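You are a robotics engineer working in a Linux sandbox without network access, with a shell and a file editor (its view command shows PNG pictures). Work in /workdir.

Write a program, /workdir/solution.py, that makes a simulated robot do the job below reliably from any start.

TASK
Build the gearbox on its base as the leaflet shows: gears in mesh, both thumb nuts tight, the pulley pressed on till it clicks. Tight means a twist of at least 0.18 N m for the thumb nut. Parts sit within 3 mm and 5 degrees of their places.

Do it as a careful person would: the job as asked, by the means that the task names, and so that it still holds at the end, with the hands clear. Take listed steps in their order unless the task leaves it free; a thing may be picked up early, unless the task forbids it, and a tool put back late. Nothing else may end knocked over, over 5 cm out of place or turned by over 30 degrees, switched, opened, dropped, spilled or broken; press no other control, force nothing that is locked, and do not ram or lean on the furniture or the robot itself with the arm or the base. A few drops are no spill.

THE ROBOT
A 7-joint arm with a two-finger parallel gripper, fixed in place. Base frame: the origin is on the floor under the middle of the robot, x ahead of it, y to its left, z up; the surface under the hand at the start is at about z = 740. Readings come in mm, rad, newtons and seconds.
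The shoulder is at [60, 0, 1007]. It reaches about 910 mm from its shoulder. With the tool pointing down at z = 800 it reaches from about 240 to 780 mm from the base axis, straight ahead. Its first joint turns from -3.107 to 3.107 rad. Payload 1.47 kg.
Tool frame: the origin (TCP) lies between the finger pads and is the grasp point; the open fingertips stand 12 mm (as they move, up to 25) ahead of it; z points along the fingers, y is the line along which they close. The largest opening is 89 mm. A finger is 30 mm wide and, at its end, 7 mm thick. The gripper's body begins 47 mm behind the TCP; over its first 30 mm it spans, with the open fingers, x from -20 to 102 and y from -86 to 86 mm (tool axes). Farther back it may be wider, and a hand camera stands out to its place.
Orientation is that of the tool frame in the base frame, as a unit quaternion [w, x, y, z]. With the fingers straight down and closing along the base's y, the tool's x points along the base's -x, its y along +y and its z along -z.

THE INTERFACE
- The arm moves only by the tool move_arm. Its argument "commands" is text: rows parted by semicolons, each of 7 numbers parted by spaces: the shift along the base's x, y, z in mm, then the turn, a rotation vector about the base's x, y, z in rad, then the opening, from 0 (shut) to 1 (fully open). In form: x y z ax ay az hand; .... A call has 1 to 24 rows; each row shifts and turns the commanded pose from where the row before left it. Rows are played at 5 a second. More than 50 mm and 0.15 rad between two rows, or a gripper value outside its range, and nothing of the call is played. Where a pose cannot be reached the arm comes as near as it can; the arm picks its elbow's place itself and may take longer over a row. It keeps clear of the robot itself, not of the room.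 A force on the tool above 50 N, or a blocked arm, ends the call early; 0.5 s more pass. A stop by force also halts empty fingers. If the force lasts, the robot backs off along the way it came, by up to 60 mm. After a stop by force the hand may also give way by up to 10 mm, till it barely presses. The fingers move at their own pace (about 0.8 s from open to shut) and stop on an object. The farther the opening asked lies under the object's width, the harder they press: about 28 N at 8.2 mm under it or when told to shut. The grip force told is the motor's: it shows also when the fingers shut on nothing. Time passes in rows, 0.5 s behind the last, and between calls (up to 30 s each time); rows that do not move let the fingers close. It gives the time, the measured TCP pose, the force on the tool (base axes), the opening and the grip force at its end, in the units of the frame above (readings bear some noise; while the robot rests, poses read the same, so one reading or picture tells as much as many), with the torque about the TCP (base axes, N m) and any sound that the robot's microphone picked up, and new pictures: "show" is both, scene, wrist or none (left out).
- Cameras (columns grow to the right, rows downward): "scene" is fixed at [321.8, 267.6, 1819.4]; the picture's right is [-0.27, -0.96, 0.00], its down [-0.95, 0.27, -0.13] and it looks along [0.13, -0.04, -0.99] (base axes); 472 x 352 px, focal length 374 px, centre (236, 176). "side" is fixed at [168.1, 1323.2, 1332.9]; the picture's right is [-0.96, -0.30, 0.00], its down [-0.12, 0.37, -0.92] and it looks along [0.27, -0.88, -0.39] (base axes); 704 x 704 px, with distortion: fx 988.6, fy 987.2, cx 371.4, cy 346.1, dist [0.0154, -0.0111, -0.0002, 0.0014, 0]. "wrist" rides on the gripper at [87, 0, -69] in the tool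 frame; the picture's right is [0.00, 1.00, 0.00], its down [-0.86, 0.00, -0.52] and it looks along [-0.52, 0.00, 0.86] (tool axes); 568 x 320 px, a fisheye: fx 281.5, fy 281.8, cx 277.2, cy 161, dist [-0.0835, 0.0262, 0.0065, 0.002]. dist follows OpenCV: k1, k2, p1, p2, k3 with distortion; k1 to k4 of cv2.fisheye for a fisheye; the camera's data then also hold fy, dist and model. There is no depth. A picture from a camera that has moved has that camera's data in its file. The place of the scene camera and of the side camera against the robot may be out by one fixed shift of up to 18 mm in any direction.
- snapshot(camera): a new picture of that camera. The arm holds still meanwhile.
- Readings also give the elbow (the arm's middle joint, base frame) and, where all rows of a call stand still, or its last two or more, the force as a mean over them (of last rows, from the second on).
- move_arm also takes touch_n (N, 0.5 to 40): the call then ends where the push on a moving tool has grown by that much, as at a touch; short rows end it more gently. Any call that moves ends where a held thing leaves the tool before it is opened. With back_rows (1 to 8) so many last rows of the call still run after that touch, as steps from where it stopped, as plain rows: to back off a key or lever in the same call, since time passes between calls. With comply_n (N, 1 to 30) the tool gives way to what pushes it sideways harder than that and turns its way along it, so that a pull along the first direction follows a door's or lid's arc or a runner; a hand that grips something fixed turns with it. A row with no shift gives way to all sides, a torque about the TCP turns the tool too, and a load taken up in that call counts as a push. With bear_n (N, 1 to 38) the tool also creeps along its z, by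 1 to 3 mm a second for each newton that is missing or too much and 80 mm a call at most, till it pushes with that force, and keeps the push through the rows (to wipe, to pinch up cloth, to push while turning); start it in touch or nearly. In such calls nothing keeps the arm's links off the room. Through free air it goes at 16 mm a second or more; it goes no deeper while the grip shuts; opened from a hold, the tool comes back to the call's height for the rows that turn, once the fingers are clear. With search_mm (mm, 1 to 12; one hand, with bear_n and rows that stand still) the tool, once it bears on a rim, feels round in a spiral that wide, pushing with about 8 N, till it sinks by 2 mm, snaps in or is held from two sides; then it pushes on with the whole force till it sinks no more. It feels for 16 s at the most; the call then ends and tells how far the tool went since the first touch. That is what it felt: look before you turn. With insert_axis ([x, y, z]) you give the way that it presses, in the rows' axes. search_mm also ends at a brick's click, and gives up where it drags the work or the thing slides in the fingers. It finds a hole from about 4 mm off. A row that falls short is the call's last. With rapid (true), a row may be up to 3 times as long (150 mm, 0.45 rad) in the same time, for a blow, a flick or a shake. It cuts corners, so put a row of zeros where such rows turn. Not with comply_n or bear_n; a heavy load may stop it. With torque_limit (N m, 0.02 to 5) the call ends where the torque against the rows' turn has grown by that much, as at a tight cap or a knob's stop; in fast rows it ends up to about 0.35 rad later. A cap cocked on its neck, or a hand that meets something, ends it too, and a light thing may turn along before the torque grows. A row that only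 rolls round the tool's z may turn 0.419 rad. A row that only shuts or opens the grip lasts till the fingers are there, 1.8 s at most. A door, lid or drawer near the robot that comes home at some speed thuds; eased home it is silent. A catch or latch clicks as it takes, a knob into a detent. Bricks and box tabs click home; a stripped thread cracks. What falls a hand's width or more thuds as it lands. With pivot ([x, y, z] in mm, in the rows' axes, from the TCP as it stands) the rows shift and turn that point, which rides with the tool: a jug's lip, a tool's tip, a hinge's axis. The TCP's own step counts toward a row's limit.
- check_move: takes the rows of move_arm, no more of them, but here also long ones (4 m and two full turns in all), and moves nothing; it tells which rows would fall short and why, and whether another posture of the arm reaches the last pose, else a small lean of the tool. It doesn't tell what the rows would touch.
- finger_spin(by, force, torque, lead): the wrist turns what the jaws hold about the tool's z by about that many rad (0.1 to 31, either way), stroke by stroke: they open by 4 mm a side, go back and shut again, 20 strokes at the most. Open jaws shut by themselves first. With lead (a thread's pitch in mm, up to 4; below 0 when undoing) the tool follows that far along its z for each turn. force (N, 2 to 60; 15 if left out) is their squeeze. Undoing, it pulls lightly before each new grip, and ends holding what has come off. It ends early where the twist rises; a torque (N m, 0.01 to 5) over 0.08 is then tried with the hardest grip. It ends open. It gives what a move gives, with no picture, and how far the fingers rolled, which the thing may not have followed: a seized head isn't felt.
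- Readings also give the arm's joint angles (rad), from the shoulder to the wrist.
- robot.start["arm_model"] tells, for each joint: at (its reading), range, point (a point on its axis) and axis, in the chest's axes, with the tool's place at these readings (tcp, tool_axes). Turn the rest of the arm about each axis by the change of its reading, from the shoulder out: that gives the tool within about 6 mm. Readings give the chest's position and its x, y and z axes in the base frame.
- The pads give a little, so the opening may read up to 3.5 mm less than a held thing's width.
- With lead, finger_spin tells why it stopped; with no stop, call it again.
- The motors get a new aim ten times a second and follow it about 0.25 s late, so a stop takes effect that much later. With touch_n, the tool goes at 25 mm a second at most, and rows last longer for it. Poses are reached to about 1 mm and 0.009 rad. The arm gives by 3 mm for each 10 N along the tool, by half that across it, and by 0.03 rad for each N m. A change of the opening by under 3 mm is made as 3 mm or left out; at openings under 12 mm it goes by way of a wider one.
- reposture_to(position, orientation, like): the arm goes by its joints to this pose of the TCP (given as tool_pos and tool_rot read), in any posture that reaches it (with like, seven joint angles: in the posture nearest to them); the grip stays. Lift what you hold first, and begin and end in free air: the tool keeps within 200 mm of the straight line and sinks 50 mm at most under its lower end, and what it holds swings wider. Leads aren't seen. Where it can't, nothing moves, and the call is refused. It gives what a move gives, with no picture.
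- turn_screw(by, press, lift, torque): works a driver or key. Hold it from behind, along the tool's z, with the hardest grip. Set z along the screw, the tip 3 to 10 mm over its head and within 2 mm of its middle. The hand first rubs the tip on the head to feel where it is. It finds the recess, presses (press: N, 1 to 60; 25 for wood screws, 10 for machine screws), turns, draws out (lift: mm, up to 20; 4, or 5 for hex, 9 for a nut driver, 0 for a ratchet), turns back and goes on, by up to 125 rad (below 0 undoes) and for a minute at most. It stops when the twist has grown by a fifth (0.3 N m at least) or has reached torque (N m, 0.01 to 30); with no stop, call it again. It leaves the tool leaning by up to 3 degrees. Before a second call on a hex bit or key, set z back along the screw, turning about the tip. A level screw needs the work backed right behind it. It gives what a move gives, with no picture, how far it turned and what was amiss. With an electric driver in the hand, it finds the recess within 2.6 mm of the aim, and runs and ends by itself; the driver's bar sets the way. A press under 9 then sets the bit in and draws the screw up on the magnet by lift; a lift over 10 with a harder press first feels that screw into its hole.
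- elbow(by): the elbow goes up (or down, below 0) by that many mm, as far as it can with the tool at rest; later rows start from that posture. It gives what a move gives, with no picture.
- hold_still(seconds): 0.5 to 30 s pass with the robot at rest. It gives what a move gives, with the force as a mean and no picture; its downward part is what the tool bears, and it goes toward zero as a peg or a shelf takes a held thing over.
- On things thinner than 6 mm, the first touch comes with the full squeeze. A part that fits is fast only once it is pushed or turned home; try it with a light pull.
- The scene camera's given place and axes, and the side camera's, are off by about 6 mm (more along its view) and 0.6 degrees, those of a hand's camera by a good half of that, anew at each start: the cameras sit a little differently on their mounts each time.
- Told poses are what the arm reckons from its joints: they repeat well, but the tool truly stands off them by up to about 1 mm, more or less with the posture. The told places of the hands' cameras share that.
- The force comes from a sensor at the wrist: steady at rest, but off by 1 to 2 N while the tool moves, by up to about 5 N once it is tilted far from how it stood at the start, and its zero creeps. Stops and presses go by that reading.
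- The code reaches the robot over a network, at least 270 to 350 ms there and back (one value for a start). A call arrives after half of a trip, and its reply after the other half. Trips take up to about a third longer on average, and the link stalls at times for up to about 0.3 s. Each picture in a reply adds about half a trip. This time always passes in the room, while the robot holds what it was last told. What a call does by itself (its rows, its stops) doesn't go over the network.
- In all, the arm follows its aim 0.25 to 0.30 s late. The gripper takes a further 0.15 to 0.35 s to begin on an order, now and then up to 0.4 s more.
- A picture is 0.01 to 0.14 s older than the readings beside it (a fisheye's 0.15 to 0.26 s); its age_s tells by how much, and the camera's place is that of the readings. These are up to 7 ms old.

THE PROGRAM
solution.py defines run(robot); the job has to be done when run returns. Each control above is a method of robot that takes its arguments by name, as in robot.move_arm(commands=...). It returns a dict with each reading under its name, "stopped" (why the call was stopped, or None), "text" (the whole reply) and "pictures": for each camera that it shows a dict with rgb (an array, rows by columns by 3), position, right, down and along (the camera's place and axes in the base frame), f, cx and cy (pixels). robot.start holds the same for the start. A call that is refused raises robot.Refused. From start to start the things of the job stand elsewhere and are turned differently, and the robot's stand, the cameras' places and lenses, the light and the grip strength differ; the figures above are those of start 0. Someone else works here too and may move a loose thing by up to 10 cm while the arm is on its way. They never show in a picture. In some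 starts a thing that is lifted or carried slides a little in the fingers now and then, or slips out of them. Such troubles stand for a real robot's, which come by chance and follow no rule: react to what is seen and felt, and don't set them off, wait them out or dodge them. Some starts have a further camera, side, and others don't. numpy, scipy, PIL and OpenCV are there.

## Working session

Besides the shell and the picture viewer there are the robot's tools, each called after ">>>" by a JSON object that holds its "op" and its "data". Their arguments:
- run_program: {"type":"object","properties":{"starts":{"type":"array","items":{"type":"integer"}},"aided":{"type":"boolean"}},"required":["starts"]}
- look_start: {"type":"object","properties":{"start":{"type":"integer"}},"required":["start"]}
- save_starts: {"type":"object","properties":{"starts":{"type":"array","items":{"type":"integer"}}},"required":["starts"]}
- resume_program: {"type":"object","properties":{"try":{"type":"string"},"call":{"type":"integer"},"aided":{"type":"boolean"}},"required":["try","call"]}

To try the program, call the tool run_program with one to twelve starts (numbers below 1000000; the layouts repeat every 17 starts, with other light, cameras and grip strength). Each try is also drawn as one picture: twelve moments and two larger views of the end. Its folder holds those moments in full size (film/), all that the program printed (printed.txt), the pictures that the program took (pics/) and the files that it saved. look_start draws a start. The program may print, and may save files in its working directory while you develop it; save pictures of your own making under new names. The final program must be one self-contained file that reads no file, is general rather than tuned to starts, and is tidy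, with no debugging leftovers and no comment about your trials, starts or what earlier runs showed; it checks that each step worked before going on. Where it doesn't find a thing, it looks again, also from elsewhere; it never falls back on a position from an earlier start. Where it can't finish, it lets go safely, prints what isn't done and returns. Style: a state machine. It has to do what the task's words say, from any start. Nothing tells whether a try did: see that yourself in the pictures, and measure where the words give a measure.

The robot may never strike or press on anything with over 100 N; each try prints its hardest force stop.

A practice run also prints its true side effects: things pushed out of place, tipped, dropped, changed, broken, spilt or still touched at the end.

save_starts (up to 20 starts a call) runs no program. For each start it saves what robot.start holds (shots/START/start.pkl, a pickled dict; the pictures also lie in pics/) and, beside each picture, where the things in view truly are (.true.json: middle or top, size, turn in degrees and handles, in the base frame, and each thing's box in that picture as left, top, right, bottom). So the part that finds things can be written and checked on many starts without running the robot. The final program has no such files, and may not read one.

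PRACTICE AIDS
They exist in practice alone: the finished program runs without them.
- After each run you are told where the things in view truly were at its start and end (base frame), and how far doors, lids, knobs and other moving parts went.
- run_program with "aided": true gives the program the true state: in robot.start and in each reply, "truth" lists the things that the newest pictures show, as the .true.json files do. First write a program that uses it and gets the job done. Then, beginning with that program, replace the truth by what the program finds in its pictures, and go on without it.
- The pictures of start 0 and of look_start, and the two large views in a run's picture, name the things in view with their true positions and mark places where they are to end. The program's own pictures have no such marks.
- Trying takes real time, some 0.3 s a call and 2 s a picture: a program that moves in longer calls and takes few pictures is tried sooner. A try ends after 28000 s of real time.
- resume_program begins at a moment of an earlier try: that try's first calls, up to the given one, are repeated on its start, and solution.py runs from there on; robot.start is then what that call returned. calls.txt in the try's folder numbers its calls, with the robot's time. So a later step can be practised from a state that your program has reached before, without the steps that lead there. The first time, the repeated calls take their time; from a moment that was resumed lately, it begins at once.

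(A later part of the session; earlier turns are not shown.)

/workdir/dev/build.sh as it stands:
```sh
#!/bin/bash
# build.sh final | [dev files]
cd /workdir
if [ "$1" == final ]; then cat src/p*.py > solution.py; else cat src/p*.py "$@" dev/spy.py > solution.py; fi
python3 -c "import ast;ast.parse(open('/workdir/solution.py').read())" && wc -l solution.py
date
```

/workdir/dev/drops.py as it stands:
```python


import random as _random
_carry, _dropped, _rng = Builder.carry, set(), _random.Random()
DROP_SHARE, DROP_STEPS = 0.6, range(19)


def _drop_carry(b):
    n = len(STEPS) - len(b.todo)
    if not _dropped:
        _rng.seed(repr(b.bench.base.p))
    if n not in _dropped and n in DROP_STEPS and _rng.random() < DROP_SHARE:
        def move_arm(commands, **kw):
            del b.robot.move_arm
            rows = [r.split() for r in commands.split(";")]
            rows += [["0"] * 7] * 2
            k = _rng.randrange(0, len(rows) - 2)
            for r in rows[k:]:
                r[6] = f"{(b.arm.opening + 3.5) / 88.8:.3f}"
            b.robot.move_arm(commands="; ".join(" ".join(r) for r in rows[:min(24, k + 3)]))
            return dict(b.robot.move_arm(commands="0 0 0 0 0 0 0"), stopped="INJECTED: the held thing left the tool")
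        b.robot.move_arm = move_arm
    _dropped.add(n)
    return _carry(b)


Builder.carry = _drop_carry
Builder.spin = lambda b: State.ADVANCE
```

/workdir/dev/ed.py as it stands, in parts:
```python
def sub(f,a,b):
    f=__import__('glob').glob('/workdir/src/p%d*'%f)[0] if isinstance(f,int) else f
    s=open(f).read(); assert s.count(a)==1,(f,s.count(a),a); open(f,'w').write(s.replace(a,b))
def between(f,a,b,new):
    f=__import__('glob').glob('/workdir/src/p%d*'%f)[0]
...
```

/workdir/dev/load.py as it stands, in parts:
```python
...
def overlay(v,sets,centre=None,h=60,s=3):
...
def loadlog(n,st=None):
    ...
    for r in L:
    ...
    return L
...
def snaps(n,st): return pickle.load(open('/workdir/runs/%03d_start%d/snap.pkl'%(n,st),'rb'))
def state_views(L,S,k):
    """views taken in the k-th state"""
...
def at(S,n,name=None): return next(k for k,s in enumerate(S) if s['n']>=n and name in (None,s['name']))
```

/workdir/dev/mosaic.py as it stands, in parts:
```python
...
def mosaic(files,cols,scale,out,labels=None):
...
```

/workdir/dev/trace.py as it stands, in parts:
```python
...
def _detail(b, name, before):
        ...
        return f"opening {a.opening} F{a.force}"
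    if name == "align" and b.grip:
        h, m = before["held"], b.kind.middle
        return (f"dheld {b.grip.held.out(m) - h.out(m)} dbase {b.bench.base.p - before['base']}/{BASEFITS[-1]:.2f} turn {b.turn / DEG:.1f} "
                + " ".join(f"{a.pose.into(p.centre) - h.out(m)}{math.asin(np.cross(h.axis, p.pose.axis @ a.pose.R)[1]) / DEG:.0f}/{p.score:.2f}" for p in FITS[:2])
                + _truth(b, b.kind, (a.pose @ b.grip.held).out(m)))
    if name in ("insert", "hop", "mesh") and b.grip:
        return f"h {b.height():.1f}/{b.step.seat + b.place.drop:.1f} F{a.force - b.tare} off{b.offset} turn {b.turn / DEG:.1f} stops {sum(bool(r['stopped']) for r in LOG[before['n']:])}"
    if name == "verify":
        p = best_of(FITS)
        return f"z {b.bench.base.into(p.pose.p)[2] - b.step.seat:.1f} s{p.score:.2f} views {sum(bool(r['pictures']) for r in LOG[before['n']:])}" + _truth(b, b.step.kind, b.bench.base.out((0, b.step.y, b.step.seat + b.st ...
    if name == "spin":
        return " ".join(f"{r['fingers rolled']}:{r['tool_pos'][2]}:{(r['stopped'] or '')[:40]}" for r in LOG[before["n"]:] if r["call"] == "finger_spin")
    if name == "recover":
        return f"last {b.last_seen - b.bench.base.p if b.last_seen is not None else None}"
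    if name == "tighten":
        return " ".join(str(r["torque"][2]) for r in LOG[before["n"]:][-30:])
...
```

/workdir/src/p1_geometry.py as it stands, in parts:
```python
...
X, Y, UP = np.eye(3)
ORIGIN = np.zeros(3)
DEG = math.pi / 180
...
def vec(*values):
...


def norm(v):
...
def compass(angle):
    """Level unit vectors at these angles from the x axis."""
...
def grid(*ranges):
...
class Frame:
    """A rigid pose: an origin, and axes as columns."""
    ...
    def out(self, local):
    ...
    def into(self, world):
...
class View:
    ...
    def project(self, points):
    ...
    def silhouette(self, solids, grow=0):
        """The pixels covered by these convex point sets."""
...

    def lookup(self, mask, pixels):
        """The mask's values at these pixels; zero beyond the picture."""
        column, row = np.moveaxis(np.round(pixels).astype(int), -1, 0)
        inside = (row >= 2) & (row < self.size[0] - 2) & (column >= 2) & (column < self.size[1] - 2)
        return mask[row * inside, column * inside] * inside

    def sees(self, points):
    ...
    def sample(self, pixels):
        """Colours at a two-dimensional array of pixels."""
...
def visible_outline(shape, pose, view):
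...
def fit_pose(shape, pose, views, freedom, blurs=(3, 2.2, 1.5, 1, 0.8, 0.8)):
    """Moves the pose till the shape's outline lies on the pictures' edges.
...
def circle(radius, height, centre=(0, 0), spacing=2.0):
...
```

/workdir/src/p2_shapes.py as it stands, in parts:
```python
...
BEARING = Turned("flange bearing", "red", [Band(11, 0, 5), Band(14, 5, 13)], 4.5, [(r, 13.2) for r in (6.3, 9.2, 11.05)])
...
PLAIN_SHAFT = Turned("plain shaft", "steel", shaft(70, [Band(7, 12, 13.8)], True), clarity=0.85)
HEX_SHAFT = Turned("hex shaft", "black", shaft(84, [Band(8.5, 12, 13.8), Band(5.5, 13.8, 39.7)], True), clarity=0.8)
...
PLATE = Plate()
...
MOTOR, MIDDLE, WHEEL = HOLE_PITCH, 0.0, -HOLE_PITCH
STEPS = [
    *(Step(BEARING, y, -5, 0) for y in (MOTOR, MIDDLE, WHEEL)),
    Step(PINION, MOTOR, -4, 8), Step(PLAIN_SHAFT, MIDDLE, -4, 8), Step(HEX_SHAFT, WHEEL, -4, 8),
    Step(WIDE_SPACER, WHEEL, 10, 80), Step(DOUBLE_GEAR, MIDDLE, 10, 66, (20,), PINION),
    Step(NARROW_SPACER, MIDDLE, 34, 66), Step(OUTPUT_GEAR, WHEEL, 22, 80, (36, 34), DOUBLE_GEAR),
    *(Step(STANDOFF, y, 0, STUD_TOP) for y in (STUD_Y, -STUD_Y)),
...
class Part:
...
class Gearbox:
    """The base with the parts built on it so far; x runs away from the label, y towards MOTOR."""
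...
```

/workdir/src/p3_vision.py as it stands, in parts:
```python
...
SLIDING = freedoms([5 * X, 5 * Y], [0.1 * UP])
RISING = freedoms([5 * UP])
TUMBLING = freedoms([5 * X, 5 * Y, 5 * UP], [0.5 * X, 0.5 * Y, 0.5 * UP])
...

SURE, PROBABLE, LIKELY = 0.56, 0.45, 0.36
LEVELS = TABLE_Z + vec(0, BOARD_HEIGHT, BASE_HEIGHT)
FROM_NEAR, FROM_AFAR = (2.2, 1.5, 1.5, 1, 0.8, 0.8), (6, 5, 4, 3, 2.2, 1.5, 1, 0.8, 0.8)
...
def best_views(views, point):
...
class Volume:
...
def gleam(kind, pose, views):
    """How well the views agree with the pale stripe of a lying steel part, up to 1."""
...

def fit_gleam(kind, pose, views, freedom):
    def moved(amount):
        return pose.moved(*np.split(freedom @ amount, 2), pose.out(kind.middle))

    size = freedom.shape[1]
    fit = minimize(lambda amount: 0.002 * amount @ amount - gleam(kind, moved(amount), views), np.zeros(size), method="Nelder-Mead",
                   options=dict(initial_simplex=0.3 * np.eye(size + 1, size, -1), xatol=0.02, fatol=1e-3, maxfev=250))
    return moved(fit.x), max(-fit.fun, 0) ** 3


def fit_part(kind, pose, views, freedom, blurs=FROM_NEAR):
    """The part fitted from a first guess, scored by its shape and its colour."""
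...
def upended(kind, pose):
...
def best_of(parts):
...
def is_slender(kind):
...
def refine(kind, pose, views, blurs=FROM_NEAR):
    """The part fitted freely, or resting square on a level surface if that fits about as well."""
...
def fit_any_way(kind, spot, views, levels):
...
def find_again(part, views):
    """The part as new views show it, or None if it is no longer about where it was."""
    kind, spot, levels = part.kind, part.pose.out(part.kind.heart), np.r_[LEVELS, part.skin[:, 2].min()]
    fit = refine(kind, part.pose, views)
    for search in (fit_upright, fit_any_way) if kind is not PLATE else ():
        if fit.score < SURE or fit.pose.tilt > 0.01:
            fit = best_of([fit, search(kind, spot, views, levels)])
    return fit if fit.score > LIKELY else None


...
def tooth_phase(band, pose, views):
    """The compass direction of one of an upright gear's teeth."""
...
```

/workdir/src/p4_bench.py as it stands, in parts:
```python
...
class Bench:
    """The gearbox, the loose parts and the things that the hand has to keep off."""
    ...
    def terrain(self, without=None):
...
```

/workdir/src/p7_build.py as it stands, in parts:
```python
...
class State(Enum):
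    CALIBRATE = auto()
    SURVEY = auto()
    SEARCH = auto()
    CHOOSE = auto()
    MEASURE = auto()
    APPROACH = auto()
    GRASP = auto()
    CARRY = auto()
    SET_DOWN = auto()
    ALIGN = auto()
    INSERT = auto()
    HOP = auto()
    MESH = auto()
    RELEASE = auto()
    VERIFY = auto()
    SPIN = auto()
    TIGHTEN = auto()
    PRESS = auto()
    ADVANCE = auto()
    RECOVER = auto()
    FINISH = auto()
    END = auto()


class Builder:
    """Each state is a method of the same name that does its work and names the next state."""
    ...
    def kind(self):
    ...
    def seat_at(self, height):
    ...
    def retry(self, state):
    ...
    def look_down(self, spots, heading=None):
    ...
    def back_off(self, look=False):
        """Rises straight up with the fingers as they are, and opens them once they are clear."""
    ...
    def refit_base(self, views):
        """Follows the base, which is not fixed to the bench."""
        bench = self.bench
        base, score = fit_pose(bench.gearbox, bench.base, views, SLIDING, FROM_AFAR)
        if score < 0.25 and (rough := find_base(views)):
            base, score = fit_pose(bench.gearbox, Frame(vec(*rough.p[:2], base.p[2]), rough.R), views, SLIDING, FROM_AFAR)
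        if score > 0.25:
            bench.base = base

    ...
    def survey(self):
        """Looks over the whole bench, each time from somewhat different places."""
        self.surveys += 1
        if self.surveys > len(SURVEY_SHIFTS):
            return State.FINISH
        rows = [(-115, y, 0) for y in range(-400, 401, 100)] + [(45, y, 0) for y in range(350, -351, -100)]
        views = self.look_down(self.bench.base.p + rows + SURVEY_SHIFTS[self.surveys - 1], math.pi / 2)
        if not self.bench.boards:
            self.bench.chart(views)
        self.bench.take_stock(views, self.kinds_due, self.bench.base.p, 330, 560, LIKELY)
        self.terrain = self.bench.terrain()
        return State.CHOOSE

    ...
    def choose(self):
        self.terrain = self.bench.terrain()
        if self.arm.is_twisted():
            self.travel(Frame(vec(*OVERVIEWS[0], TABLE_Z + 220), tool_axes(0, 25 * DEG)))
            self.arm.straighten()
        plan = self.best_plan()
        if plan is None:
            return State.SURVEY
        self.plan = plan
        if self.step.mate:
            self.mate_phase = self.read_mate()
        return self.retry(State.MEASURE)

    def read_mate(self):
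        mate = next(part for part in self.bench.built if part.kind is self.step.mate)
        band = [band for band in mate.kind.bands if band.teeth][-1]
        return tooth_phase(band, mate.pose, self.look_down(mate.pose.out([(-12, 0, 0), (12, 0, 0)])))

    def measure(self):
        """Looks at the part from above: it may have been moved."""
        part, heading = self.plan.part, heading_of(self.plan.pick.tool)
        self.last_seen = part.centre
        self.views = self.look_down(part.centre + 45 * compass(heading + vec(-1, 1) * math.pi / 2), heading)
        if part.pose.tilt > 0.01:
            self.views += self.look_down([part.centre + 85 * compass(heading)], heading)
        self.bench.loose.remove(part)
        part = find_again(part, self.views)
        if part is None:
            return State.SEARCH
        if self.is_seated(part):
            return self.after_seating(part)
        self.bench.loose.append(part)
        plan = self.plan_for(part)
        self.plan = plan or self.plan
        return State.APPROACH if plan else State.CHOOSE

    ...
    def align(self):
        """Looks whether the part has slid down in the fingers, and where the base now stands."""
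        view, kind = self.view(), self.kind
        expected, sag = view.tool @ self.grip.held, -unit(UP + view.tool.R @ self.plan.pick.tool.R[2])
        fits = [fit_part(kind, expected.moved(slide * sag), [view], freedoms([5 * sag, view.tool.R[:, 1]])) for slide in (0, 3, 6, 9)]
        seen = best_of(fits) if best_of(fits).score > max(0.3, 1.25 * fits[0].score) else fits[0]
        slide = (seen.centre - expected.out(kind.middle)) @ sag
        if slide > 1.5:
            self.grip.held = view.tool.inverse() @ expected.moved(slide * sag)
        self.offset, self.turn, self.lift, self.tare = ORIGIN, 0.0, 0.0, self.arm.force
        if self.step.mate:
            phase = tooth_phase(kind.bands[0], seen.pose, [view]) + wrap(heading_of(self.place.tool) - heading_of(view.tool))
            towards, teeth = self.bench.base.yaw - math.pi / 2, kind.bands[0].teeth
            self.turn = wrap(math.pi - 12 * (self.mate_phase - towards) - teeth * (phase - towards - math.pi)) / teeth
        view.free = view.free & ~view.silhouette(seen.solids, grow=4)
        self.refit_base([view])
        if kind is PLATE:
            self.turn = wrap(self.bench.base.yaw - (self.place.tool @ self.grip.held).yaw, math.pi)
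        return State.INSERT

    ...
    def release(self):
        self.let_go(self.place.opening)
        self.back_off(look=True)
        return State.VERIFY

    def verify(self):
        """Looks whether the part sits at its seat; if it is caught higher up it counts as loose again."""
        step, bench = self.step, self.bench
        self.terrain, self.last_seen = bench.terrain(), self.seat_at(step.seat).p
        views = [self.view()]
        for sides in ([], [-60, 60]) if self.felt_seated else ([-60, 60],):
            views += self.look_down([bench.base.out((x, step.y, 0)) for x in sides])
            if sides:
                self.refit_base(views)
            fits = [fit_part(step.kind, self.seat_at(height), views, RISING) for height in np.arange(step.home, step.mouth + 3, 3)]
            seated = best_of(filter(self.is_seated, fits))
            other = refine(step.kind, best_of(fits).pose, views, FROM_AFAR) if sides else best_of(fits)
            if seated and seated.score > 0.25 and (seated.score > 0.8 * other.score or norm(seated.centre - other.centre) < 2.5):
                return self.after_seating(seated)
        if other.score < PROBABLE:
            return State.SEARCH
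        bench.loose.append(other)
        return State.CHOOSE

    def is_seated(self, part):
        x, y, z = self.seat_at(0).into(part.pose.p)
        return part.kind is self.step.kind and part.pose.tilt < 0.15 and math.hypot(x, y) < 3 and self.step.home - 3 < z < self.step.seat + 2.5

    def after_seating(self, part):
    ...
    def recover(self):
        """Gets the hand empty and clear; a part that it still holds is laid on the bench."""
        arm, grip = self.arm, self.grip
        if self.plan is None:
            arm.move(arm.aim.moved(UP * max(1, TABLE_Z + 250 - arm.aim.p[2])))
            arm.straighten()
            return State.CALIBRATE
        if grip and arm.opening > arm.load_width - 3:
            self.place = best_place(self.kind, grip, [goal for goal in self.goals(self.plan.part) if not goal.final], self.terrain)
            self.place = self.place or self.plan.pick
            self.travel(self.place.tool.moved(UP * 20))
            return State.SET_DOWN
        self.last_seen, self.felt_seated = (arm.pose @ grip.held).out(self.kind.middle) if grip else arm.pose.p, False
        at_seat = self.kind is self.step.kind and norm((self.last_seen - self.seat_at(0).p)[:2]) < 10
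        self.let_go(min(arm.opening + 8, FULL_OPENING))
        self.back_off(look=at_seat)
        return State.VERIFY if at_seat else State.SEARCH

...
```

View /workdir/view/a.png

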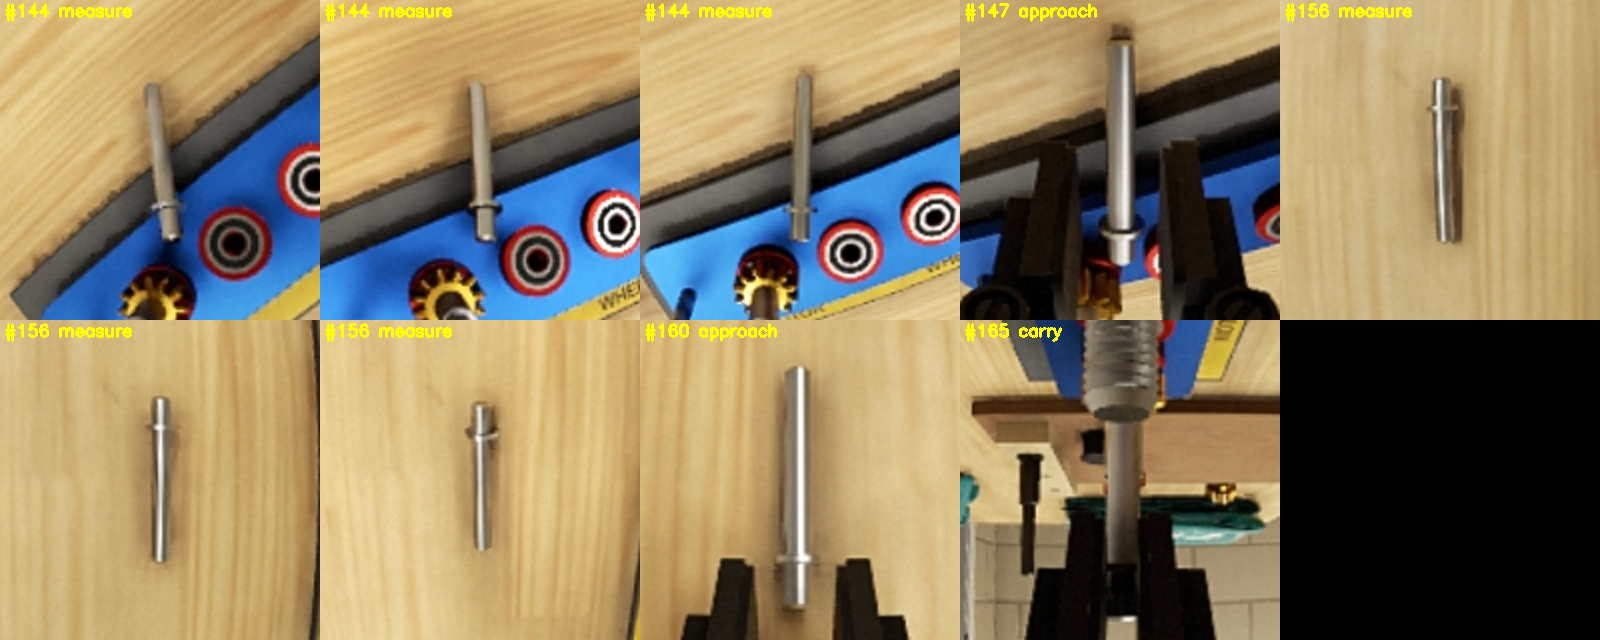

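```bash
cd /workdir/dev; export OMP_NUM_THREADS=1 OPENBLAS_NUM_THREADS=1; cat > t3.py <<'E'
from load import *
def mark(kind,pose,views):
    collar=max(kind.bands,key=lambda band:band.radius)
    lines=pose.out(grid((-2,0,2),(-2,0,2),np.arange(collar.low-5,collar.high+5))).reshape(9,-1,3)
    return [norm(np.diff(v.sample(v.project(lines)),axis=1)).mean(0).max() for v in views]
n,st=19,1
L=loadlog(n,st);S=snaps(n,st)
K=PLAIN_SHAFT
for k,s in enumerate(S):
    if s['step']==4 and s['n']>120 and s['name'] in('measure','approach','search','survey'):
        P=Frame(*S[max(k+1,at(S,147))]['part'][1:]);V=best_views(state_views(L,S,k),P.out(K.middle))
        print(s['n'],s['name'],np.array(mark(K,P,V)),np.array(mark(K,upended(K,P),V)), refine(K,P,V).score, gleam(K,P,V))
n,st=19,2
L=loadlog(n,st);S=snaps(n,st);k=at(S,174,'verify')
V=state_views(L,S,k-1)[-1:]+state_views(L,S,k);base=Frame(*S[k]['base'])
p=fit_any_way(K,base.out((4,20,6)),V,LEVELS);print(base.into(p.centre),p.pose.axis,p.score)
print(np.array(mark(K,p.pose,V)),np.array(mark(K,upended(K,p.pose),V)))
n,st=19,1
L=loadlog(n,st);S=snaps(n,st);k=at(S,183,'verify')
V=state_views(L,S,k-1)[-1:]+state_views(L,S,k);base=Frame(*S[k]['base'])
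seat=base@Frame(vec(0,WHEEL,-4))
for dz in (0,6,12):
  for a in range(0,360,60):
    p=refine(HEX_SHAFT,seat.moved(UP*dz,5*DEG*compass(a*DEG)),V,FROM_AFAR);print(dz,a,seat.into(p.pose.p),p.pose.tilt/DEG,p.score)
E
python3 t3.py
```

```text
122 search [27.03 69.08 21.48 21.1 ] [13.12  5.48 10.01  5.38] 0.42140305076708345 0.7639492624182053
127 survey [45.85 30.75 45.42 27.88] [ 5.6  11.2   2.81  4.31] 0.3581082065674737 0.7220988875602101
144 measure [64.75 40.88 22.25] [1.71 4.22 2.97] 0.4568279298284269 0.7625107864974061
147 approach [115.55] [5.24] 0.6341330790221937 0.742608363657883
156 measure [2.98 6.83 1.91] [50.67 38.31 35.27] 0.8154363472372617 0.9245963257252074
160 approach [2.04] [70.04] 0.7714534593010147 0.8476421351806382
[ 4.87 21.34  5.14] [-1.   -0.08 -0.04] 0.5700560092351652
[38.89 30.84 60.26] [6.78 5.51 4.82]
0 0 [1.05 1.83 5.83] 7.387733219161218 0.601768021131281
0 60 [-0.76  1.31 -3.38] 6.858666277377258 0.39100273908177186
0 120 [-0.61  0.42 -1.44] 5.103030407348846 0.3053899744671021
0 180 [ 0.61 -1.24 -1.89] 6.989864910746854 0.33262564917014437
0 240 [ 1.67 -0.08 -3.37] 5.006530071726391 0.30745012028911295
0 300 [ 1.93  1.26 -2.52] 7.498190555605909 0.36724874196708496
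6 0 [0.78 1.29 5.86] 6.941058064892319 0.6286018433094719
6 60 [-0.49  1.14 -2.58] 6.571164838200133 0.393867896971573
6 120 [ 3.47 -0.39  3.85] 0.0 0.28690966770266746
6 180 [ 0.78 -0.27 -1.91] 3.031783602485286 0.3593456140135226
6 240 [-0.53 -1.55  3.85] 0.0 0.3894973048491141
6 300 [ 2.92  0.64 -0.59] 7.748312802611125 0.36289542147760145
12 0 [0.8  0.96 6.22] 6.699775359696993 0.6421781141182821
12 60 [-0.74 -0.15  3.36] 5.921000182778412 0.39292198033272197
12 120 [ 4.12 -0.41  3.85] 0.0 0.3101324126072208
12 180 [-0.03  2.84  3.85] 0.0 0.2824321284948426
12 240 [-1.31 -1.2   3.85] 0.0 0.3268476966487559
12 300 [3.41 0.28 4.97] 8.17320967655869 0.3335142925846093
```

```bash
cd /workdir/dev; export OMP_NUM_THREADS=1 OPENBLAS_NUM_THREADS=1; cat > t3.py <<'E'
from load import *
np.set_printoptions(precision=1)
def desc(p,seat): 
    return "None" if p is None else f"{seat.into(p.pose.p)} T{p.pose.tilt/DEG:.0f} s{p.score:.2f}"
for n,st,c in [(19,1,56),(19,1,120),(19,1,183),(19,1,199),(19,2,174),(19,2,211),(19,6,182),(19,6,223),(19,12,80),(19,12,45)]:
    L=loadlog(n,st);S=snaps(n,st);k=at(S,c,'verify');base=Frame(*S[k+1]['base'])
    for i in (3,4,5):
        V=state_views(L,S,k-1)[-1:]+state_views(L,S,k)
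        step=STEPS[i];kind=step.kind;seat=base@Frame(vec(0,step.y,step.seat))
        a=fit_part(kind,seat,V,TUMBLING)
        tops=[]
        for v in V:
            v.free=v.free&~v.silhouette([seat.out(circle(15,12)[0])])
            top=v.silhouette([a.pose.out(circle(2.5,kind.height)[0])])&v.free
            tops.append(((v.colours['steel']|v.colours['black'])&top).sum()/(top.sum()+.01) if top.sum() else -1)
        b=fit_part(kind,seat,V,TUMBLING)
        print(st,c,kind.name,'PRESENT' if S[k]['step']>i else 'absent ',desc(a,seat),'|',desc(b,seat),f"{fit_pose(kind,seat,V,TUMBLING,FROM_NEAR)[1]:.2f}",np.array(tops))
E
python3 t3.py
```

```text
1 56 pinion shaft absent  [-0.2 -0.6  1.4] T1 s0.13 | [-5.  -1.5  1.9] T4 s0.10 0.19 [0.  0.7 0. ]
1 56 plain shaft absent  [ 0.4  0.6 -0.9] T1 s0.14 | [ 1.4 10.8 -3.3] T10 s0.10 0.25 [0.4 0.  0. ]
1 56 hex shaft absent  [-1.4 -1.5 -1. ] T2 s0.11 | [-4.1 -3.5 -0.7] T4 s0.14 0.19 [0.  0.9 0. ]
1 120 pinion shaft PRESENT [0.4 0.3 0.4] T1 s0.64 | [-0.1  0.5  0.5] T1 s1.01 0.66 [1. 1. 1.]
1 120 plain shaft absent  [-0.7 -0.2 -3.5] T1 s0.22 | [ 0.8  9.8 -3.7] T9 s0.15 0.25 [0.2 0.  0. ]
1 120 hex shaft absent  [-0.4  0.2 -1.7] T1 s0.28 | [-4.1 -3.7 -1.8] T4 s0.20 0.21 [0.  0.9 0. ]
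1 183 pinion shaft PRESENT [0.5 0.4 0.8] T0 s0.66 | [-1.  10.7  0. ] T12 s0.59 0.39 [-1 -1 -1]
1 183 plain shaft PRESENT [ 0.5  0.4 -2. ] T1 s0.54 | [ 0.3  0.3 -6.5] T0 s0.66 0.56 [0.4 0.8 0.5]
1 183 hex shaft absent  [ 0.4  0.6 -1.8] T1 s0.39 | [ 3.7  8.8 -0.3] T7 s0.38 0.35 [1.  0.9 0. ]
1 199 pinion shaft PRESENT [0.4 1.1 0.7] T1 s0.73 | [ 0.7  2.7 -2. ] T3 s0.73 0.48 [-1 -1 -1]
1 199 plain shaft PRESENT [ 0.5  0.6 -3.7] T1 s0.52 | [-1.2  0.7 -6.7] T1 s0.71 0.61 [0.7 0.9 0.6]
1 199 hex shaft PRESENT [0.1 1.  0.5] T1 s0.48 | [-0.8 -0.6  0.6] T1 s0.77 0.62 [0.9 1.  0.6]
2 174 pinion shaft PRESENT [0.2 0.3 0.8] T0 s0.59 | [ 2.7 -1.6  0.4] T2 s0.92 0.60 [1. 1. 1.]
2 174 plain shaft absent  [-0.1  0.2 -1.4] T2 s0.43 | [ 0.4 13.1 -3.5] T13 s0.21 0.27 [0.  0.1 0. ]
2 174 hex shaft absent  [-0.1  0.3 -2.5] T1 s0.29 | [ 0.4  2.1 -2.7] T2 s0.25 0.21 [0.  0.9 0. ]
2 211 pinion shaft PRESENT [0.2 0.2 0. ] T0 s0.61 | [ 1.2 -0.8 -0.1] T1 s0.89 0.58 [1. 1. 1.]
2 211 plain shaft PRESENT [ 0.3  0.  -1.3] T1 s0.43 | [ 0.5 -7.5 -3.6] T5 s0.21 0.21 [0. 0. 0.]
2 211 hex shaft PRESENT [ 0.4  1.2 -0. ] T1 s0.47 | [-1.1 -1.3  0.5] T1 s0.79 0.63 [0.8 1.  0. ]
6 182 pinion shaft PRESENT [-0.2  0.3  0.3] T0 s0.56 | [-2.1  1.2 -2. ] T3 s0.88 0.57 [-1 -1 -1]
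6 182 plain shaft PRESENT [ 0.3 -0.1  0.4] T0 s0.83 | [0.3 0.2 0.1] T0 s0.71 0.60 [0.9 1.  0.9]
6 182 hex shaft absent  [ 0.1 -0.  -2.2] T0 s0.30 | [ 0.2 -1.6 -2.2] T1 s0.29 0.23 [0.  0.9 0. ]
6 223 pinion shaft PRESENT [-0.3  0.2  0.4] T1 s0.64 | [-7.3 -4.2 -2.5] T10 s0.79 0.51 [-1 -1 -1]
6 223 plain shaft PRESENT [ 0.6  0.1 -0.2] T0 s0.80 | [ 1.9 -0.3 -0.1] T1 s0.73 0.62 [0.9 1.  1. ]
6 223 hex shaft PRESENT [-0.  -1.1 -2.2] T1 s0.17 | [ 3.9 -0.6 -2.9] T3 s0.14 0.23 [0.  0.9 0. ]
12 80 pinion shaft absent  [-0.2 -0.2 -2. ] T0 s0.16 | [ -1.6 -10.    0.3] T11 s0.04 0.10 [-1 -1 -1]
12 80 plain shaft absent  [-0.1  0.2 -0.9] T1 s0.42 | [ 0.1 -1.9  2.9] T2 s0.13 0.11 [0. 0. 0.]
12 80 hex shaft absent  [ 0.6 -0.6 -1.5] T1 s0.22 | [-4.  -3.6 -3.4] T3 s0.15 0.16 [0.  0.9 0. ]
12 45 pinion shaft absent  [-0.   0.2 -0.4] T0 s0.12 | [0.4 2.4 0.5] T1 s0.09 0.19 [0.  0.9 0. ]
12 45 plain shaft absent  [-2.5 -0.7 -0.7] T3 s0.04 | [ 0.1 23.4 -0.1] T22 s0.05 0.12 [0.  0.3 0. ]
12 45 hex shaft absent  [-1.8 -0.8  0.7] T3 s0.08 | [-2.5 -5.7 -1.7] T4 s0.11 0.20 [ 0.9 -1.  -1. ]
```

```bash
cd /workdir/dev; export OMP_NUM_THREADS=1 OPENBLAS_NUM_THREADS=1; cat > t3.py <<'E'
from load import *
ims=[];names=[]
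for n,st in [(19,12),(19,6),(19,2),(18,34),(18,39),(18,8),(18,10),(17,3)]:
    L=loadlog(n,st);S=snaps(n,st)
    for k,s in enumerate(S):
        if s['name']!='align': continue
        v=state_views(L,S,k-1)[-1];base=Frame(*s['base']);kind=STEPS[s['step']].kind
        g=Gearbox();g.parts=[Part(t.kind,Frame(vec(0,t.y,t.home))) for t in STEPS[:s['step']]]
        v.free=v.free&~v.silhouette(Part(kind,v.tool@Frame(*s['held'])).solids,grow=4)
        a,sa=fit_pose(g,base,[v],SLIDING,FROM_NEAR);b,sb=fit_pose(g,base,[v],SLIDING,FROM_AFAR)
        b0=Frame(*S[1]['base'])
        if max(norm(a.p-b0.p),norm(b.p-b0.p))>1.0 or norm(a.p-b.p)>.4:
            print(n,st,s['step'],'prev',(base.p-b0.p)[:2],'near',(a.p-b0.p)[:2],f"{sa:.2f}",'afar',(b.p-b0.p)[:2],f"{sb:.2f}",len(visible_outline(g,a,v)[0]))
        if norm(a.p-b.p)>1.5 and len(ims)<4:
            ims.append(overlay(v,[visible_outline(g,a,v)[0],visible_outline(g,b,v)[0]],None,s=2));names.append(f"{st} {s['step']}")
mosaic(ims,2,.8,'/workdir/view/a.png',names)
E
python3 t3.py
```

```text
19 12 11 prev [0.37 0.11] near [-0.36 -0.44] 0.78 afar [-0.23 -4.65] 0.78 133
19 12 12 prev [-0.23 -4.65] near [-0.23 -4.65] 0.00 afar [-0.23 -4.65] 0.00 0
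19 12 13 prev [-0.23 -4.65] near [ 0.06 -5.99] 0.35 afar [0.3  0.27] 0.75 114
19 6 11 prev [ 0.1  -0.17] near [ 0.21 -0.17] 0.81 afar [ 0.29 -5.55] 0.77 134
19 6 12 prev [ 0.29 -5.55] near [ 0.29 -5.55] 0.00 afar [ 0.29 -5.55] 0.00 0
19 6 13 prev [ 0.29 -5.55] near [-0.06 -4.28] 0.54 afar [-0.05 -0.37] 0.80 186
18 34 6 prev [-0.2  -0.16] near [ 0.01 -0.43] 0.83 afar [-0.01 -2.14] 0.74 285
18 8 9 prev [ 0.04 -0.19] near [-0.76 -0.67] 0.79 afar [-0.76 -0.67] 0.79 172
18 8 18 prev [-0.14 -0.59] near [-0.71 -0.89] 0.78 afar [-0.72 -0.9 ] 0.78 130
17 3 18 prev [-0.29 -0.15] near [-0.03 -0.67] 0.30 afar [-0.56 -2.17] 0.46 147
```

View /workdir/view/a.png

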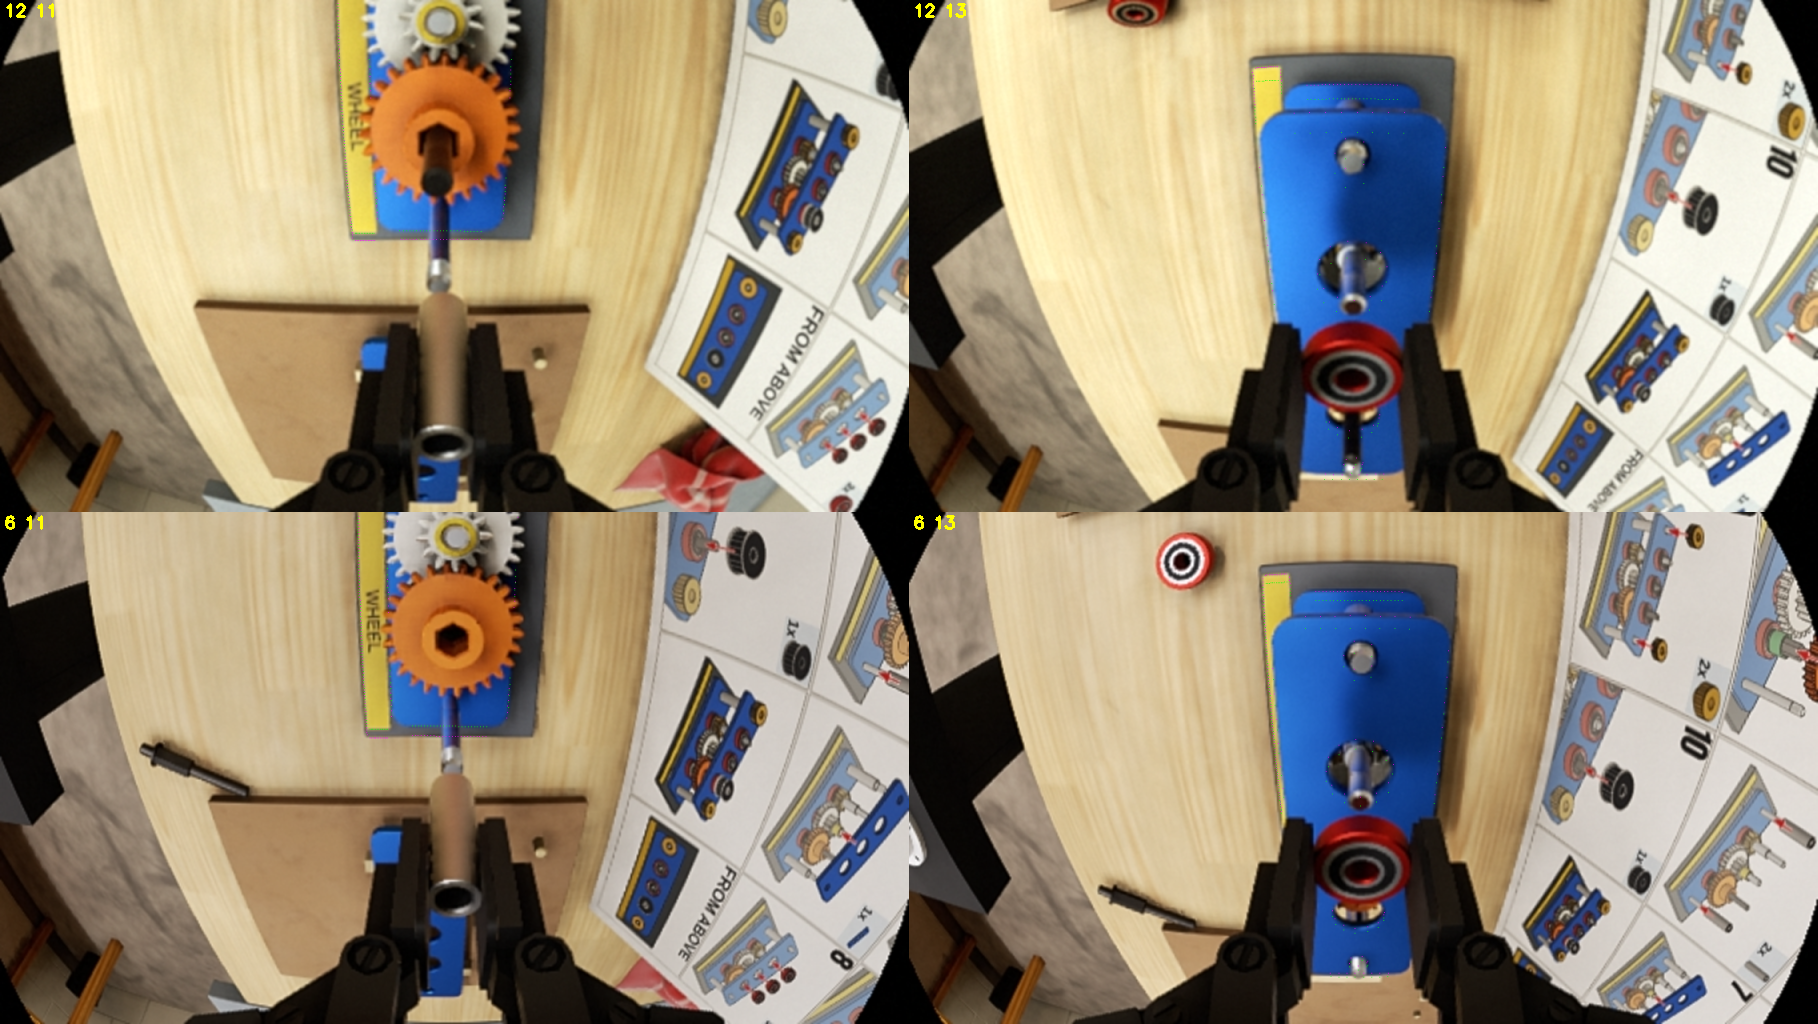

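```bash
cd /workdir/dev; export OMP_NUM_THREADS=1 OPENBLAS_NUM_THREADS=1; cat ed.py; cat > e1.py <<'E'
from ed import *
between(7,'    def verify(self):','    def is_seated(self, part):','''    def fits_over_seat(self, views):
        step = self.step
        return [fit_part(step.kind, self.seat_at(height), views, RISING) for height in np.arange(step.home, step.mouth + 3, 3)]

    def verify(self):
        """Looks whether a part that was felt going in does sit at its seat."""
        fits = self.fits_over_seat([self.view()])
        seated, best = best_of(filter(self.is_seated, fits)), best_of(fits)
        if seated and seated.score > FAINT and (seated.score > 0.8 * best.score or norm(seated.centre - best.centre) < 2.5):
            return self.after_seating(seated)
        return State.INSPECT

    def inspect(self):
        """Looks at the seat from both sides; a part that is cocked or caught higher up counts as loose again."""
        bench, seat = self.bench, self.seat_at(self.step.seat)
        self.terrain, self.last_seen = bench.terrain(), seat.p
        views = [self.view(), *self.look_down(seat.out([(-60, 0, 0), (60, 0, 0)]))]
        self.refit_base(views)
        part = self.part_over_seat(views)
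        if self.is_seated(part) and part.score > (FAINT if self.felt_seated else LIKELY):
            return self.after_seating(part)
        if part.score < PROBABLE:
            return State.SEARCH
        bench.loose.append(part)
        return State.CHOOSE

    def part_over_seat(self, views):
        """The best account of what is at the seat; a shaft has to show beyond its bearing, whose rings look like a collar."""
        kind, fits = self.step.kind, self.fits_over_seat(views)
        guess = best_of(fits).pose
        fits += [refine(kind, guess.moved(UP * rise, 5 * DEG * lean), views, FROM_AFAR) for rise in (0, 7) for lean in (ORIGIN, X, -X, Y, -Y)]
        caught = None if kind is PLATE else fit_any_way(kind, guess.out(kind.heart), views, guess.p[2] - vec(0, 5))
        seated, best = best_of(filter(self.is_seated, fits)), best_of(fits + [caught])
        part = seated if seated and seated.score > 0.82 * best.score else best
        if is_slender(kind) and not kind.bore:
            for view in views:
                view.hide([self.seat_at(self.step.mouth).out(circle(BEARING.radius, 0)[0])], grow=1)
            part.score = fit_part(kind, part.pose, views, RISING).score
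        return part

''')
sub(7,"    VERIFY = auto()\n","    VERIFY = auto()\n    INSPECT = auto()\n")
sub(7,"""        self.back_off(look=True)
        return State.VERIFY

""","""        self.back_off(look=True)
        return State.VERIFY if self.felt_seated else State.INSPECT

""")
sub(7,"return State.VERIFY if at_seat else State.SEARCH","return State.INSPECT if at_seat else State.SEARCH")
sub(7,"view.free = view.free & ~view.silhouette(seen.solids, grow=4)","view.hide(seen.solids, grow=4)")
sub(1,"    def lookup(self, mask, pixels):","""    def hide(self, solids, grow):
        self.free = self.free & ~self.silhouette(solids, grow)

    def lookup(self, mask, pixels):""")
sub(3,"SURE, PROBABLE, LIKELY = 0.56, 0.45, 0.36","SURE, PROBABLE, LIKELY, FAINT = 0.56, 0.45, 0.36, 0.25")
sub(7,"""        base, score = fit_pose(bench.gearbox, bench.base, views, SLIDING, FROM_AFAR)
        if score < 0.25 and""","""        near, far = (fit_pose(bench.gearbox, bench.base, views, SLIDING, blurs) for blurs in (FROM_NEAR, FROM_AFAR))
        base, score = far if far[1] > 1.15 * near[1] else near
        if score < FAINT and""")
sub(7,"        if score > 0.25:\n            bench.base","        if score > FAINT:\n            bench.base")
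sub(3,"def fit_gleam(kind, pose, views, freedom):\n",'''def collar_mark(kind, pose, views):
    """How sharply the views change along a lying shaft where its collar should be."""
    collar = max(kind.bands, key=lambda band: band.radius)
    lines = pose.out(grid((-2, 0, 2), (-2, 0, 2), np.arange(collar.low - 5, collar.high + 5))).reshape(9, -1, 3)
    return sum(norm(np.diff(view.sample(view.project(lines)), axis=1)).mean(0).max() for view in views if view.sees(lines).all())


def fit_gleam(kind, pose, views, freedom):
    """Moves a lying steel part onto its stripe, with its collar at the right end."""
''')
sub(3,"    return moved(fit.x), max(-fit.fun, 0) ** 3","""    ways = [moved(fit.x)] + [upended(kind, moved(fit.x))] * (not kind.either_way)
    return max(ways, key=lambda way: collar_mark(kind, way, views)), max(-fit.fun, 0) ** 3""")
sub(3,"return fit if fit.score > LIKELY else None","return fit if fit.score > min(LIKELY, part.score) else None")
sub(7,"self.bench.base.p, 330, 560, LIKELY)","self.bench.base.p, 330, 560, LIKELY - 0.04 * (self.surveys - 1))")
sub(7,'"""Looks over the whole bench, each time from somewhat different places."""','"""Looks over the whole bench, each time from somewhat different places and for fainter signs."""')
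between(7,'        self.plan = plan\n        if self.step.mate:','    def measure(self):','''        self.plan = plan
        if self.step.mate or self.attempts:
            self.look_at_gearbox()
        return self.retry(State.MEASURE)

    def look_at_gearbox(self):
        """Notes where the base stands and how the teeth stand that the next gear has to mesh with."""
        mates = [part for part in self.bench.built if part.kind is self.step.mate]
        views = self.look_down((mates[0].pose if mates else self.bench.base).out([(-12, 0, 0), (12, 0, 0)]))
        self.refit_base(views)
        for mate in (part for part in self.bench.built if part.kind is self.step.mate):
            self.mate_phase = tooth_phase([band for band in mate.kind.bands if band.teeth][-1], mate.pose, views)

''')
E
python3 e1.py; cd ..; grep -n "State.VERIFY" src/p7_build.py; cd dev
cat > t3.py <<'E'
from load import *
import re
def desc(p,seat): 
    return "None" if p is None else f"{seat.into(p.pose.p)} T{p.pose.tilt/DEG:.0f} s{p.score:.2f}"
np.set_printoptions(precision=1)
for a in sys.argv[1:]:
    n,st=map(int,a.split('/'))
    L=loadlog(n,st);S=snaps(n,st)
    for l in open('/workdir/runs/%03d_start%d/trace.txt'%(n,st)):
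        if ' verify ' in l and 'views 2' in l:
            c=int(l.split()[1][1:]);k=at(S,c,'verify')
            if S[k]['step']==18 and c>445: continue
            for i in range(S[k]['step'],max(-1,S[k]['step']-3),-1):
                if i<S[k]['step'] and i>5: continue
                V=state_views(L,S,k-1)[-1:]+state_views(L,S,k)
                b=Builder.__new__(Builder);b.todo=STEPS[i:];b.bench=Bench(Frame(*S[k+1]['base']));seat=b.seat_at(b.step.seat)
                t=time.time()
                p=b.part_over_seat(V)
                print('  '*(i<S[k]['step']),a,c,b.step.kind.name,l.split('|')[-1].strip()[:40] if '|' in l and i==S[k]['step'] else '-','=>',desc(p,seat),b.is_seated(p),f"{time.time()-t:.0f}s")
E
(python3 t3.py 19/1 19/2 > /tmp/a.txt & python3 t3.py 19/6 19/12 > /tmp/b.txt; wait); cat /tmp/a.txt /tmp/b.txt
```

```text
def sub(f,a,b):
    f=__import__('glob').glob('/workdir/src/p%d*'%f)[0] if isinstance(f,int) else f
    s=open(f).read(); assert s.count(a)==1,(f,s.count(a),a); open(f,'w').write(s.replace(a,b))
def between(f,a,b,new):
    f=__import__('glob').glob('/workdir/src/p%d*'%f)[0]
    s=open(f).read(); assert s.count(a)==1,(f,s.count(a),a); i=s.index(a); j=s.index(b,i+1) if b else len(s); open(f,'w').write(s[:i]+new+s[j:])
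393:        return State.VERIFY if self.felt_seated else State.INSPECT
470:        return self.retry(State.VERIFY)
486:            return self.retry(State.VERIFY)
502:        return self.retry(State.VERIFY)
 19/1 56 flange bearing true [0.3 2.9 3.4] T31 => [1.1 5.8 4.2] T30 s0.82 False 3s
   19/1 56 flange bearing - => [ 0.6 -0.2  0.2] T1 s0.92 True 3s
 19/1 120 plain shaft - => [0.  0.1 8.5] T6 s0.32 False 4s
   19/1 120 pinion shaft - => [0.4 0.3 0.5] T1 s1.01 True 5s
   19/1 120 flange bearing - => [ 0.   0.  -0.4] T0 s0.87 True 3s
 19/1 183 hex shaft true [ 0.2 -3.5  5.9] T6 => [0.6 1.4 5.8] T7 s0.70 False 4s
   19/1 183 plain shaft - => [ 0.2 -0.  62.6] T179 s0.82 False 3s
   19/1 183 pinion shaft - => [0.  0.  1.5] T0 s0.64 True 4s
 19/1 199 wide spacer true [ 0.3  0.4 -0.1] T0 => [ 0.4  0.9 -0.3] T5 s0.52 True 2s
   19/1 199 hex shaft - => [0.9 0.7 0.6] T1 s0.77 True 4s
   19/1 199 plain shaft - => [ 0.2  0.1 62.8] T179 s0.80 False 4s
 19/1 214 double gear true [ 0.3 -0.1 35.9] T0 => [ 0.  -0.2 36.1] T0 s0.62 False 2s
   19/1 214 hex shaft - => [-0.2 -0.8  0.8] T0 s0.68 True 4s
 19/2 174 plain shaft true [  4.1  20.5 -25.1] T93 => [-1.5 -1.1 -4.8] T8 s0.25 False 4s
   19/2 174 pinion shaft - => [0.  0.  0.6] T0 s0.86 True 5s
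   19/2 174 flange bearing - => [ 0.  0. -0.] T0 s0.84 True 3s
 19/2 211 double gear - => [-6.8 -1.5 57.4] T117 s0.13 False 2s
   19/2 211 hex shaft - => [ 0.3  1.3 -0.1] T1 s0.72 True 3s
 19/2 287 long standoff true [ 0.1 -0.4 -0.1] T0 => [-0.2 -0.4 -0.1] T0 s0.65 True 3s
 19/2 300 long standoff - => [-2.7 -4.9 17.9] T5 s0.19 False 4s
 19/2 367 long standoff true [ 0.2 -0.8 -0.1] T180 => [-0.2 -0.1 -0.1] T0 s0.55 True 4s
 19/2 381 bearing plate true [ 2.  -1.   7.9] T11 => [ 1.5 -1.   8. ] T11 s0.68 False 1s
 19/6 182 hex shaft - => [ 0.   0.  -2.6] T0 s0.28 True 4s
   19/6 182 plain shaft - => [ 0.3 -0.1  0.3] T0 s0.72 True 3s
   19/6 182 pinion shaft - => [0.  0.  1.1] T0 s0.73 True 4s
 19/6 223 wide spacer true [-0.4  4.1 -2.3] T0 => [-0.5  2.6 -2.8] T2 s0.77 True 2s
   19/6 223 hex shaft - => [ 0.3 -2.4 -1.7] T6 s0.14 True 4s
   19/6 223 plain shaft - => [ 0.5  0.1 -0.2] T0 s0.73 True 4s
 19/6 362 flange bearing true [ 0.3  1.6 12.2] T13 => [ 0.3 -0.6 12.7] T14 s0.85 False 3s
 19/6 387 flange bearing true [15.3 22.8  9.2] T30 => [-1.1  0.6  8.5] T171 s0.18 False 3s
 19/6 428 thumb nut - => [-0.1  0.3  0.4] T1 s0.67 True 2s
 19/6 441 pulley - => [ 0.1 -6.  -2.1] T1 s0.77 False 2s
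 19/12 45 flange bearing true [-0.4  1.4  0.6] T0 => [ 0.2 -0.3 -0.5] T2 s0.81 True 3s
 19/12 80 flange bearing true [-1.2  3.5  3.6] T32 => [-1.2  6.1  4.1] T32 s0.69 False 3s
   19/12 80 flange bearing - => [ 0.2 -0.2 -0.6] T2 s0.82 True 3s
   19/12 80 flange bearing - => [ 0.3  0.3 -0.7] T2 s0.84 True 3s
 19/12 254 output gear true [-0.1  1.3  0.1] T0 => [ 0.2  0.  -0.7] T1 s0.47 True 3s
 19/12 267 long standoff true [-0.3  0.6  0.1] T0 => [-0.3 -0.4  0.1] T0 s0.59 True 4s
 19/12 372 flange bearing true [ 0.8 -0.3 12.6] T21 => [ 0.3  0.3 12.4] T20 s0.73 False 2s
 19/12 406 flange bearing true [-12.1  14.6   4.6] T0 => [-11.8  11.5   3.4] T7 s0.49 False 3s
```

```bash
cd /workdir/dev; python3 - <<'E'
from ed import *
sub(3,"min(LIKELY, part.score)","min(LIKELY, 0.9 * part.score)")
sub('/workdir/dev/drops.py',"_rng.random() < DROP_SHARE","(_rng.random() < DROP_SHARE or n in (3, 4, 5))")
sub('/workdir/dev/trace.py','if name == "verify":','if name in ("verify", "inspect"):')
E
cat odd.py; cd ..; dev/build.sh dev/trace.py dev/drops.py; python3 dev/names.py
```

```text
import sys,glob,re
# odd.py run : only irregular trace lines
NORMAL={'choose':'MEASUR','measure':'APPROA','approach':'GRASP','grasp':'CARRY','carry':'ALIGN','align':'INSERT','insert':'RELEAS','release':'VERIFY','verify':'ADVANC','advance':'CHOOSE','calibrate':'SURVEY','finish':'END'}
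for f in sorted(glob.glob('/workdir/runs/%03d_start%s/trace.txt'%(int(sys.argv[1]),sys.argv[2] if len(sys.argv)>2 else '*'))):
    print('==',f.split('/')[-2])
    for l in open(f):
        l=re.sub(r' +',' ',l.strip()).replace('[ ','[');w=l.split()
        if len(w)>4 and w[1].startswith('#'):
            odd=NORMAL.get(w[3])!=w[4][2:] or '{' in l
            nums=lambda k:[float(x) for x in re.search(k+r' ?\[([^\]]*)\]',l).group(1).split()] if re.search(k+r' ?\[',l) else [0]
            if w[3]=='measure': odd|=' T0 ' not in l or 'False' in l or max(map(abs,nums('true')))>1.6
            if w[3]=='align': odd|=max(map(abs,nums('dheld')))>0 or max(map(abs,nums('true')))>1.8 or max(map(abs,nums('dbase')))>1.3
            if w[3]=='insert' and ' h ' in l:
                a,b=map(float,w[6].split('/'));odd|=a>b+1.5 or int(w[w.index('stops')+1])>2
                if 'MESH' in l and abs(a-36)<1: odd=False
            if w[3]=='verify':
                odd=w[4][2:] not in('ADVANC','SPIN','TIGHTE','PRESS') or 'views 0' not in l or float(w[7][1:])<.33
            if w[3]=='advance': odd=False
            if w[3]=='mesh': l=' '.join(w[1:4]+w[6:7])
            if w[3]=='spin': l=re.sub(r'12.566:[0-9.]*: ','+',l)
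            if 'INJECTED' in l: continue
            if w[3] in('search','survey') and int(w[1][1:])>20: l=l[:l.index(']')+1]
            l=l.split(' ',1)[1].replace('flange ','').replace('long ','').replace('dheld [0. 0. 0.] ','').replace('turn 0.0 ','')
            if not odd: continue
        print(l[:230])
2127 solution.py
unused local normal edges
unused local rows edges
unused local columns edges
unused local clear edges
unused local height rectangle
unused local corner rectangle
unused local spacing rectangle
unused local radius cylinder
unused local centre cylinder
unused local eye outline
unused local numbers __init__
unused local turns fit_any_way
unused local colour find_parts
unused local without terrain
unused local patch chart
unused local cost resting_goals
unused local heading viewpoint
unused local cloud way_over
unused local drop goals
unused local views fits_over_seat
unused local kind _truth
unused local i _probe
unused local kw move_arm
unused local b lambda
unused globals []
unread attrs {'spin'} uncalled {'spin', 'choose', 'hop', 'mesh', 'align', 'press', 'search', 'calibrate', 'advance', 'release', 'survey', 'tighten', 'finish', '__init__', 'set_down', 'grasp', 'recover', 'approach', 'measure', 'inspect', 'insert', '__getattr__', '__matmul__', 'verify'}
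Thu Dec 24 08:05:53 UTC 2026
```

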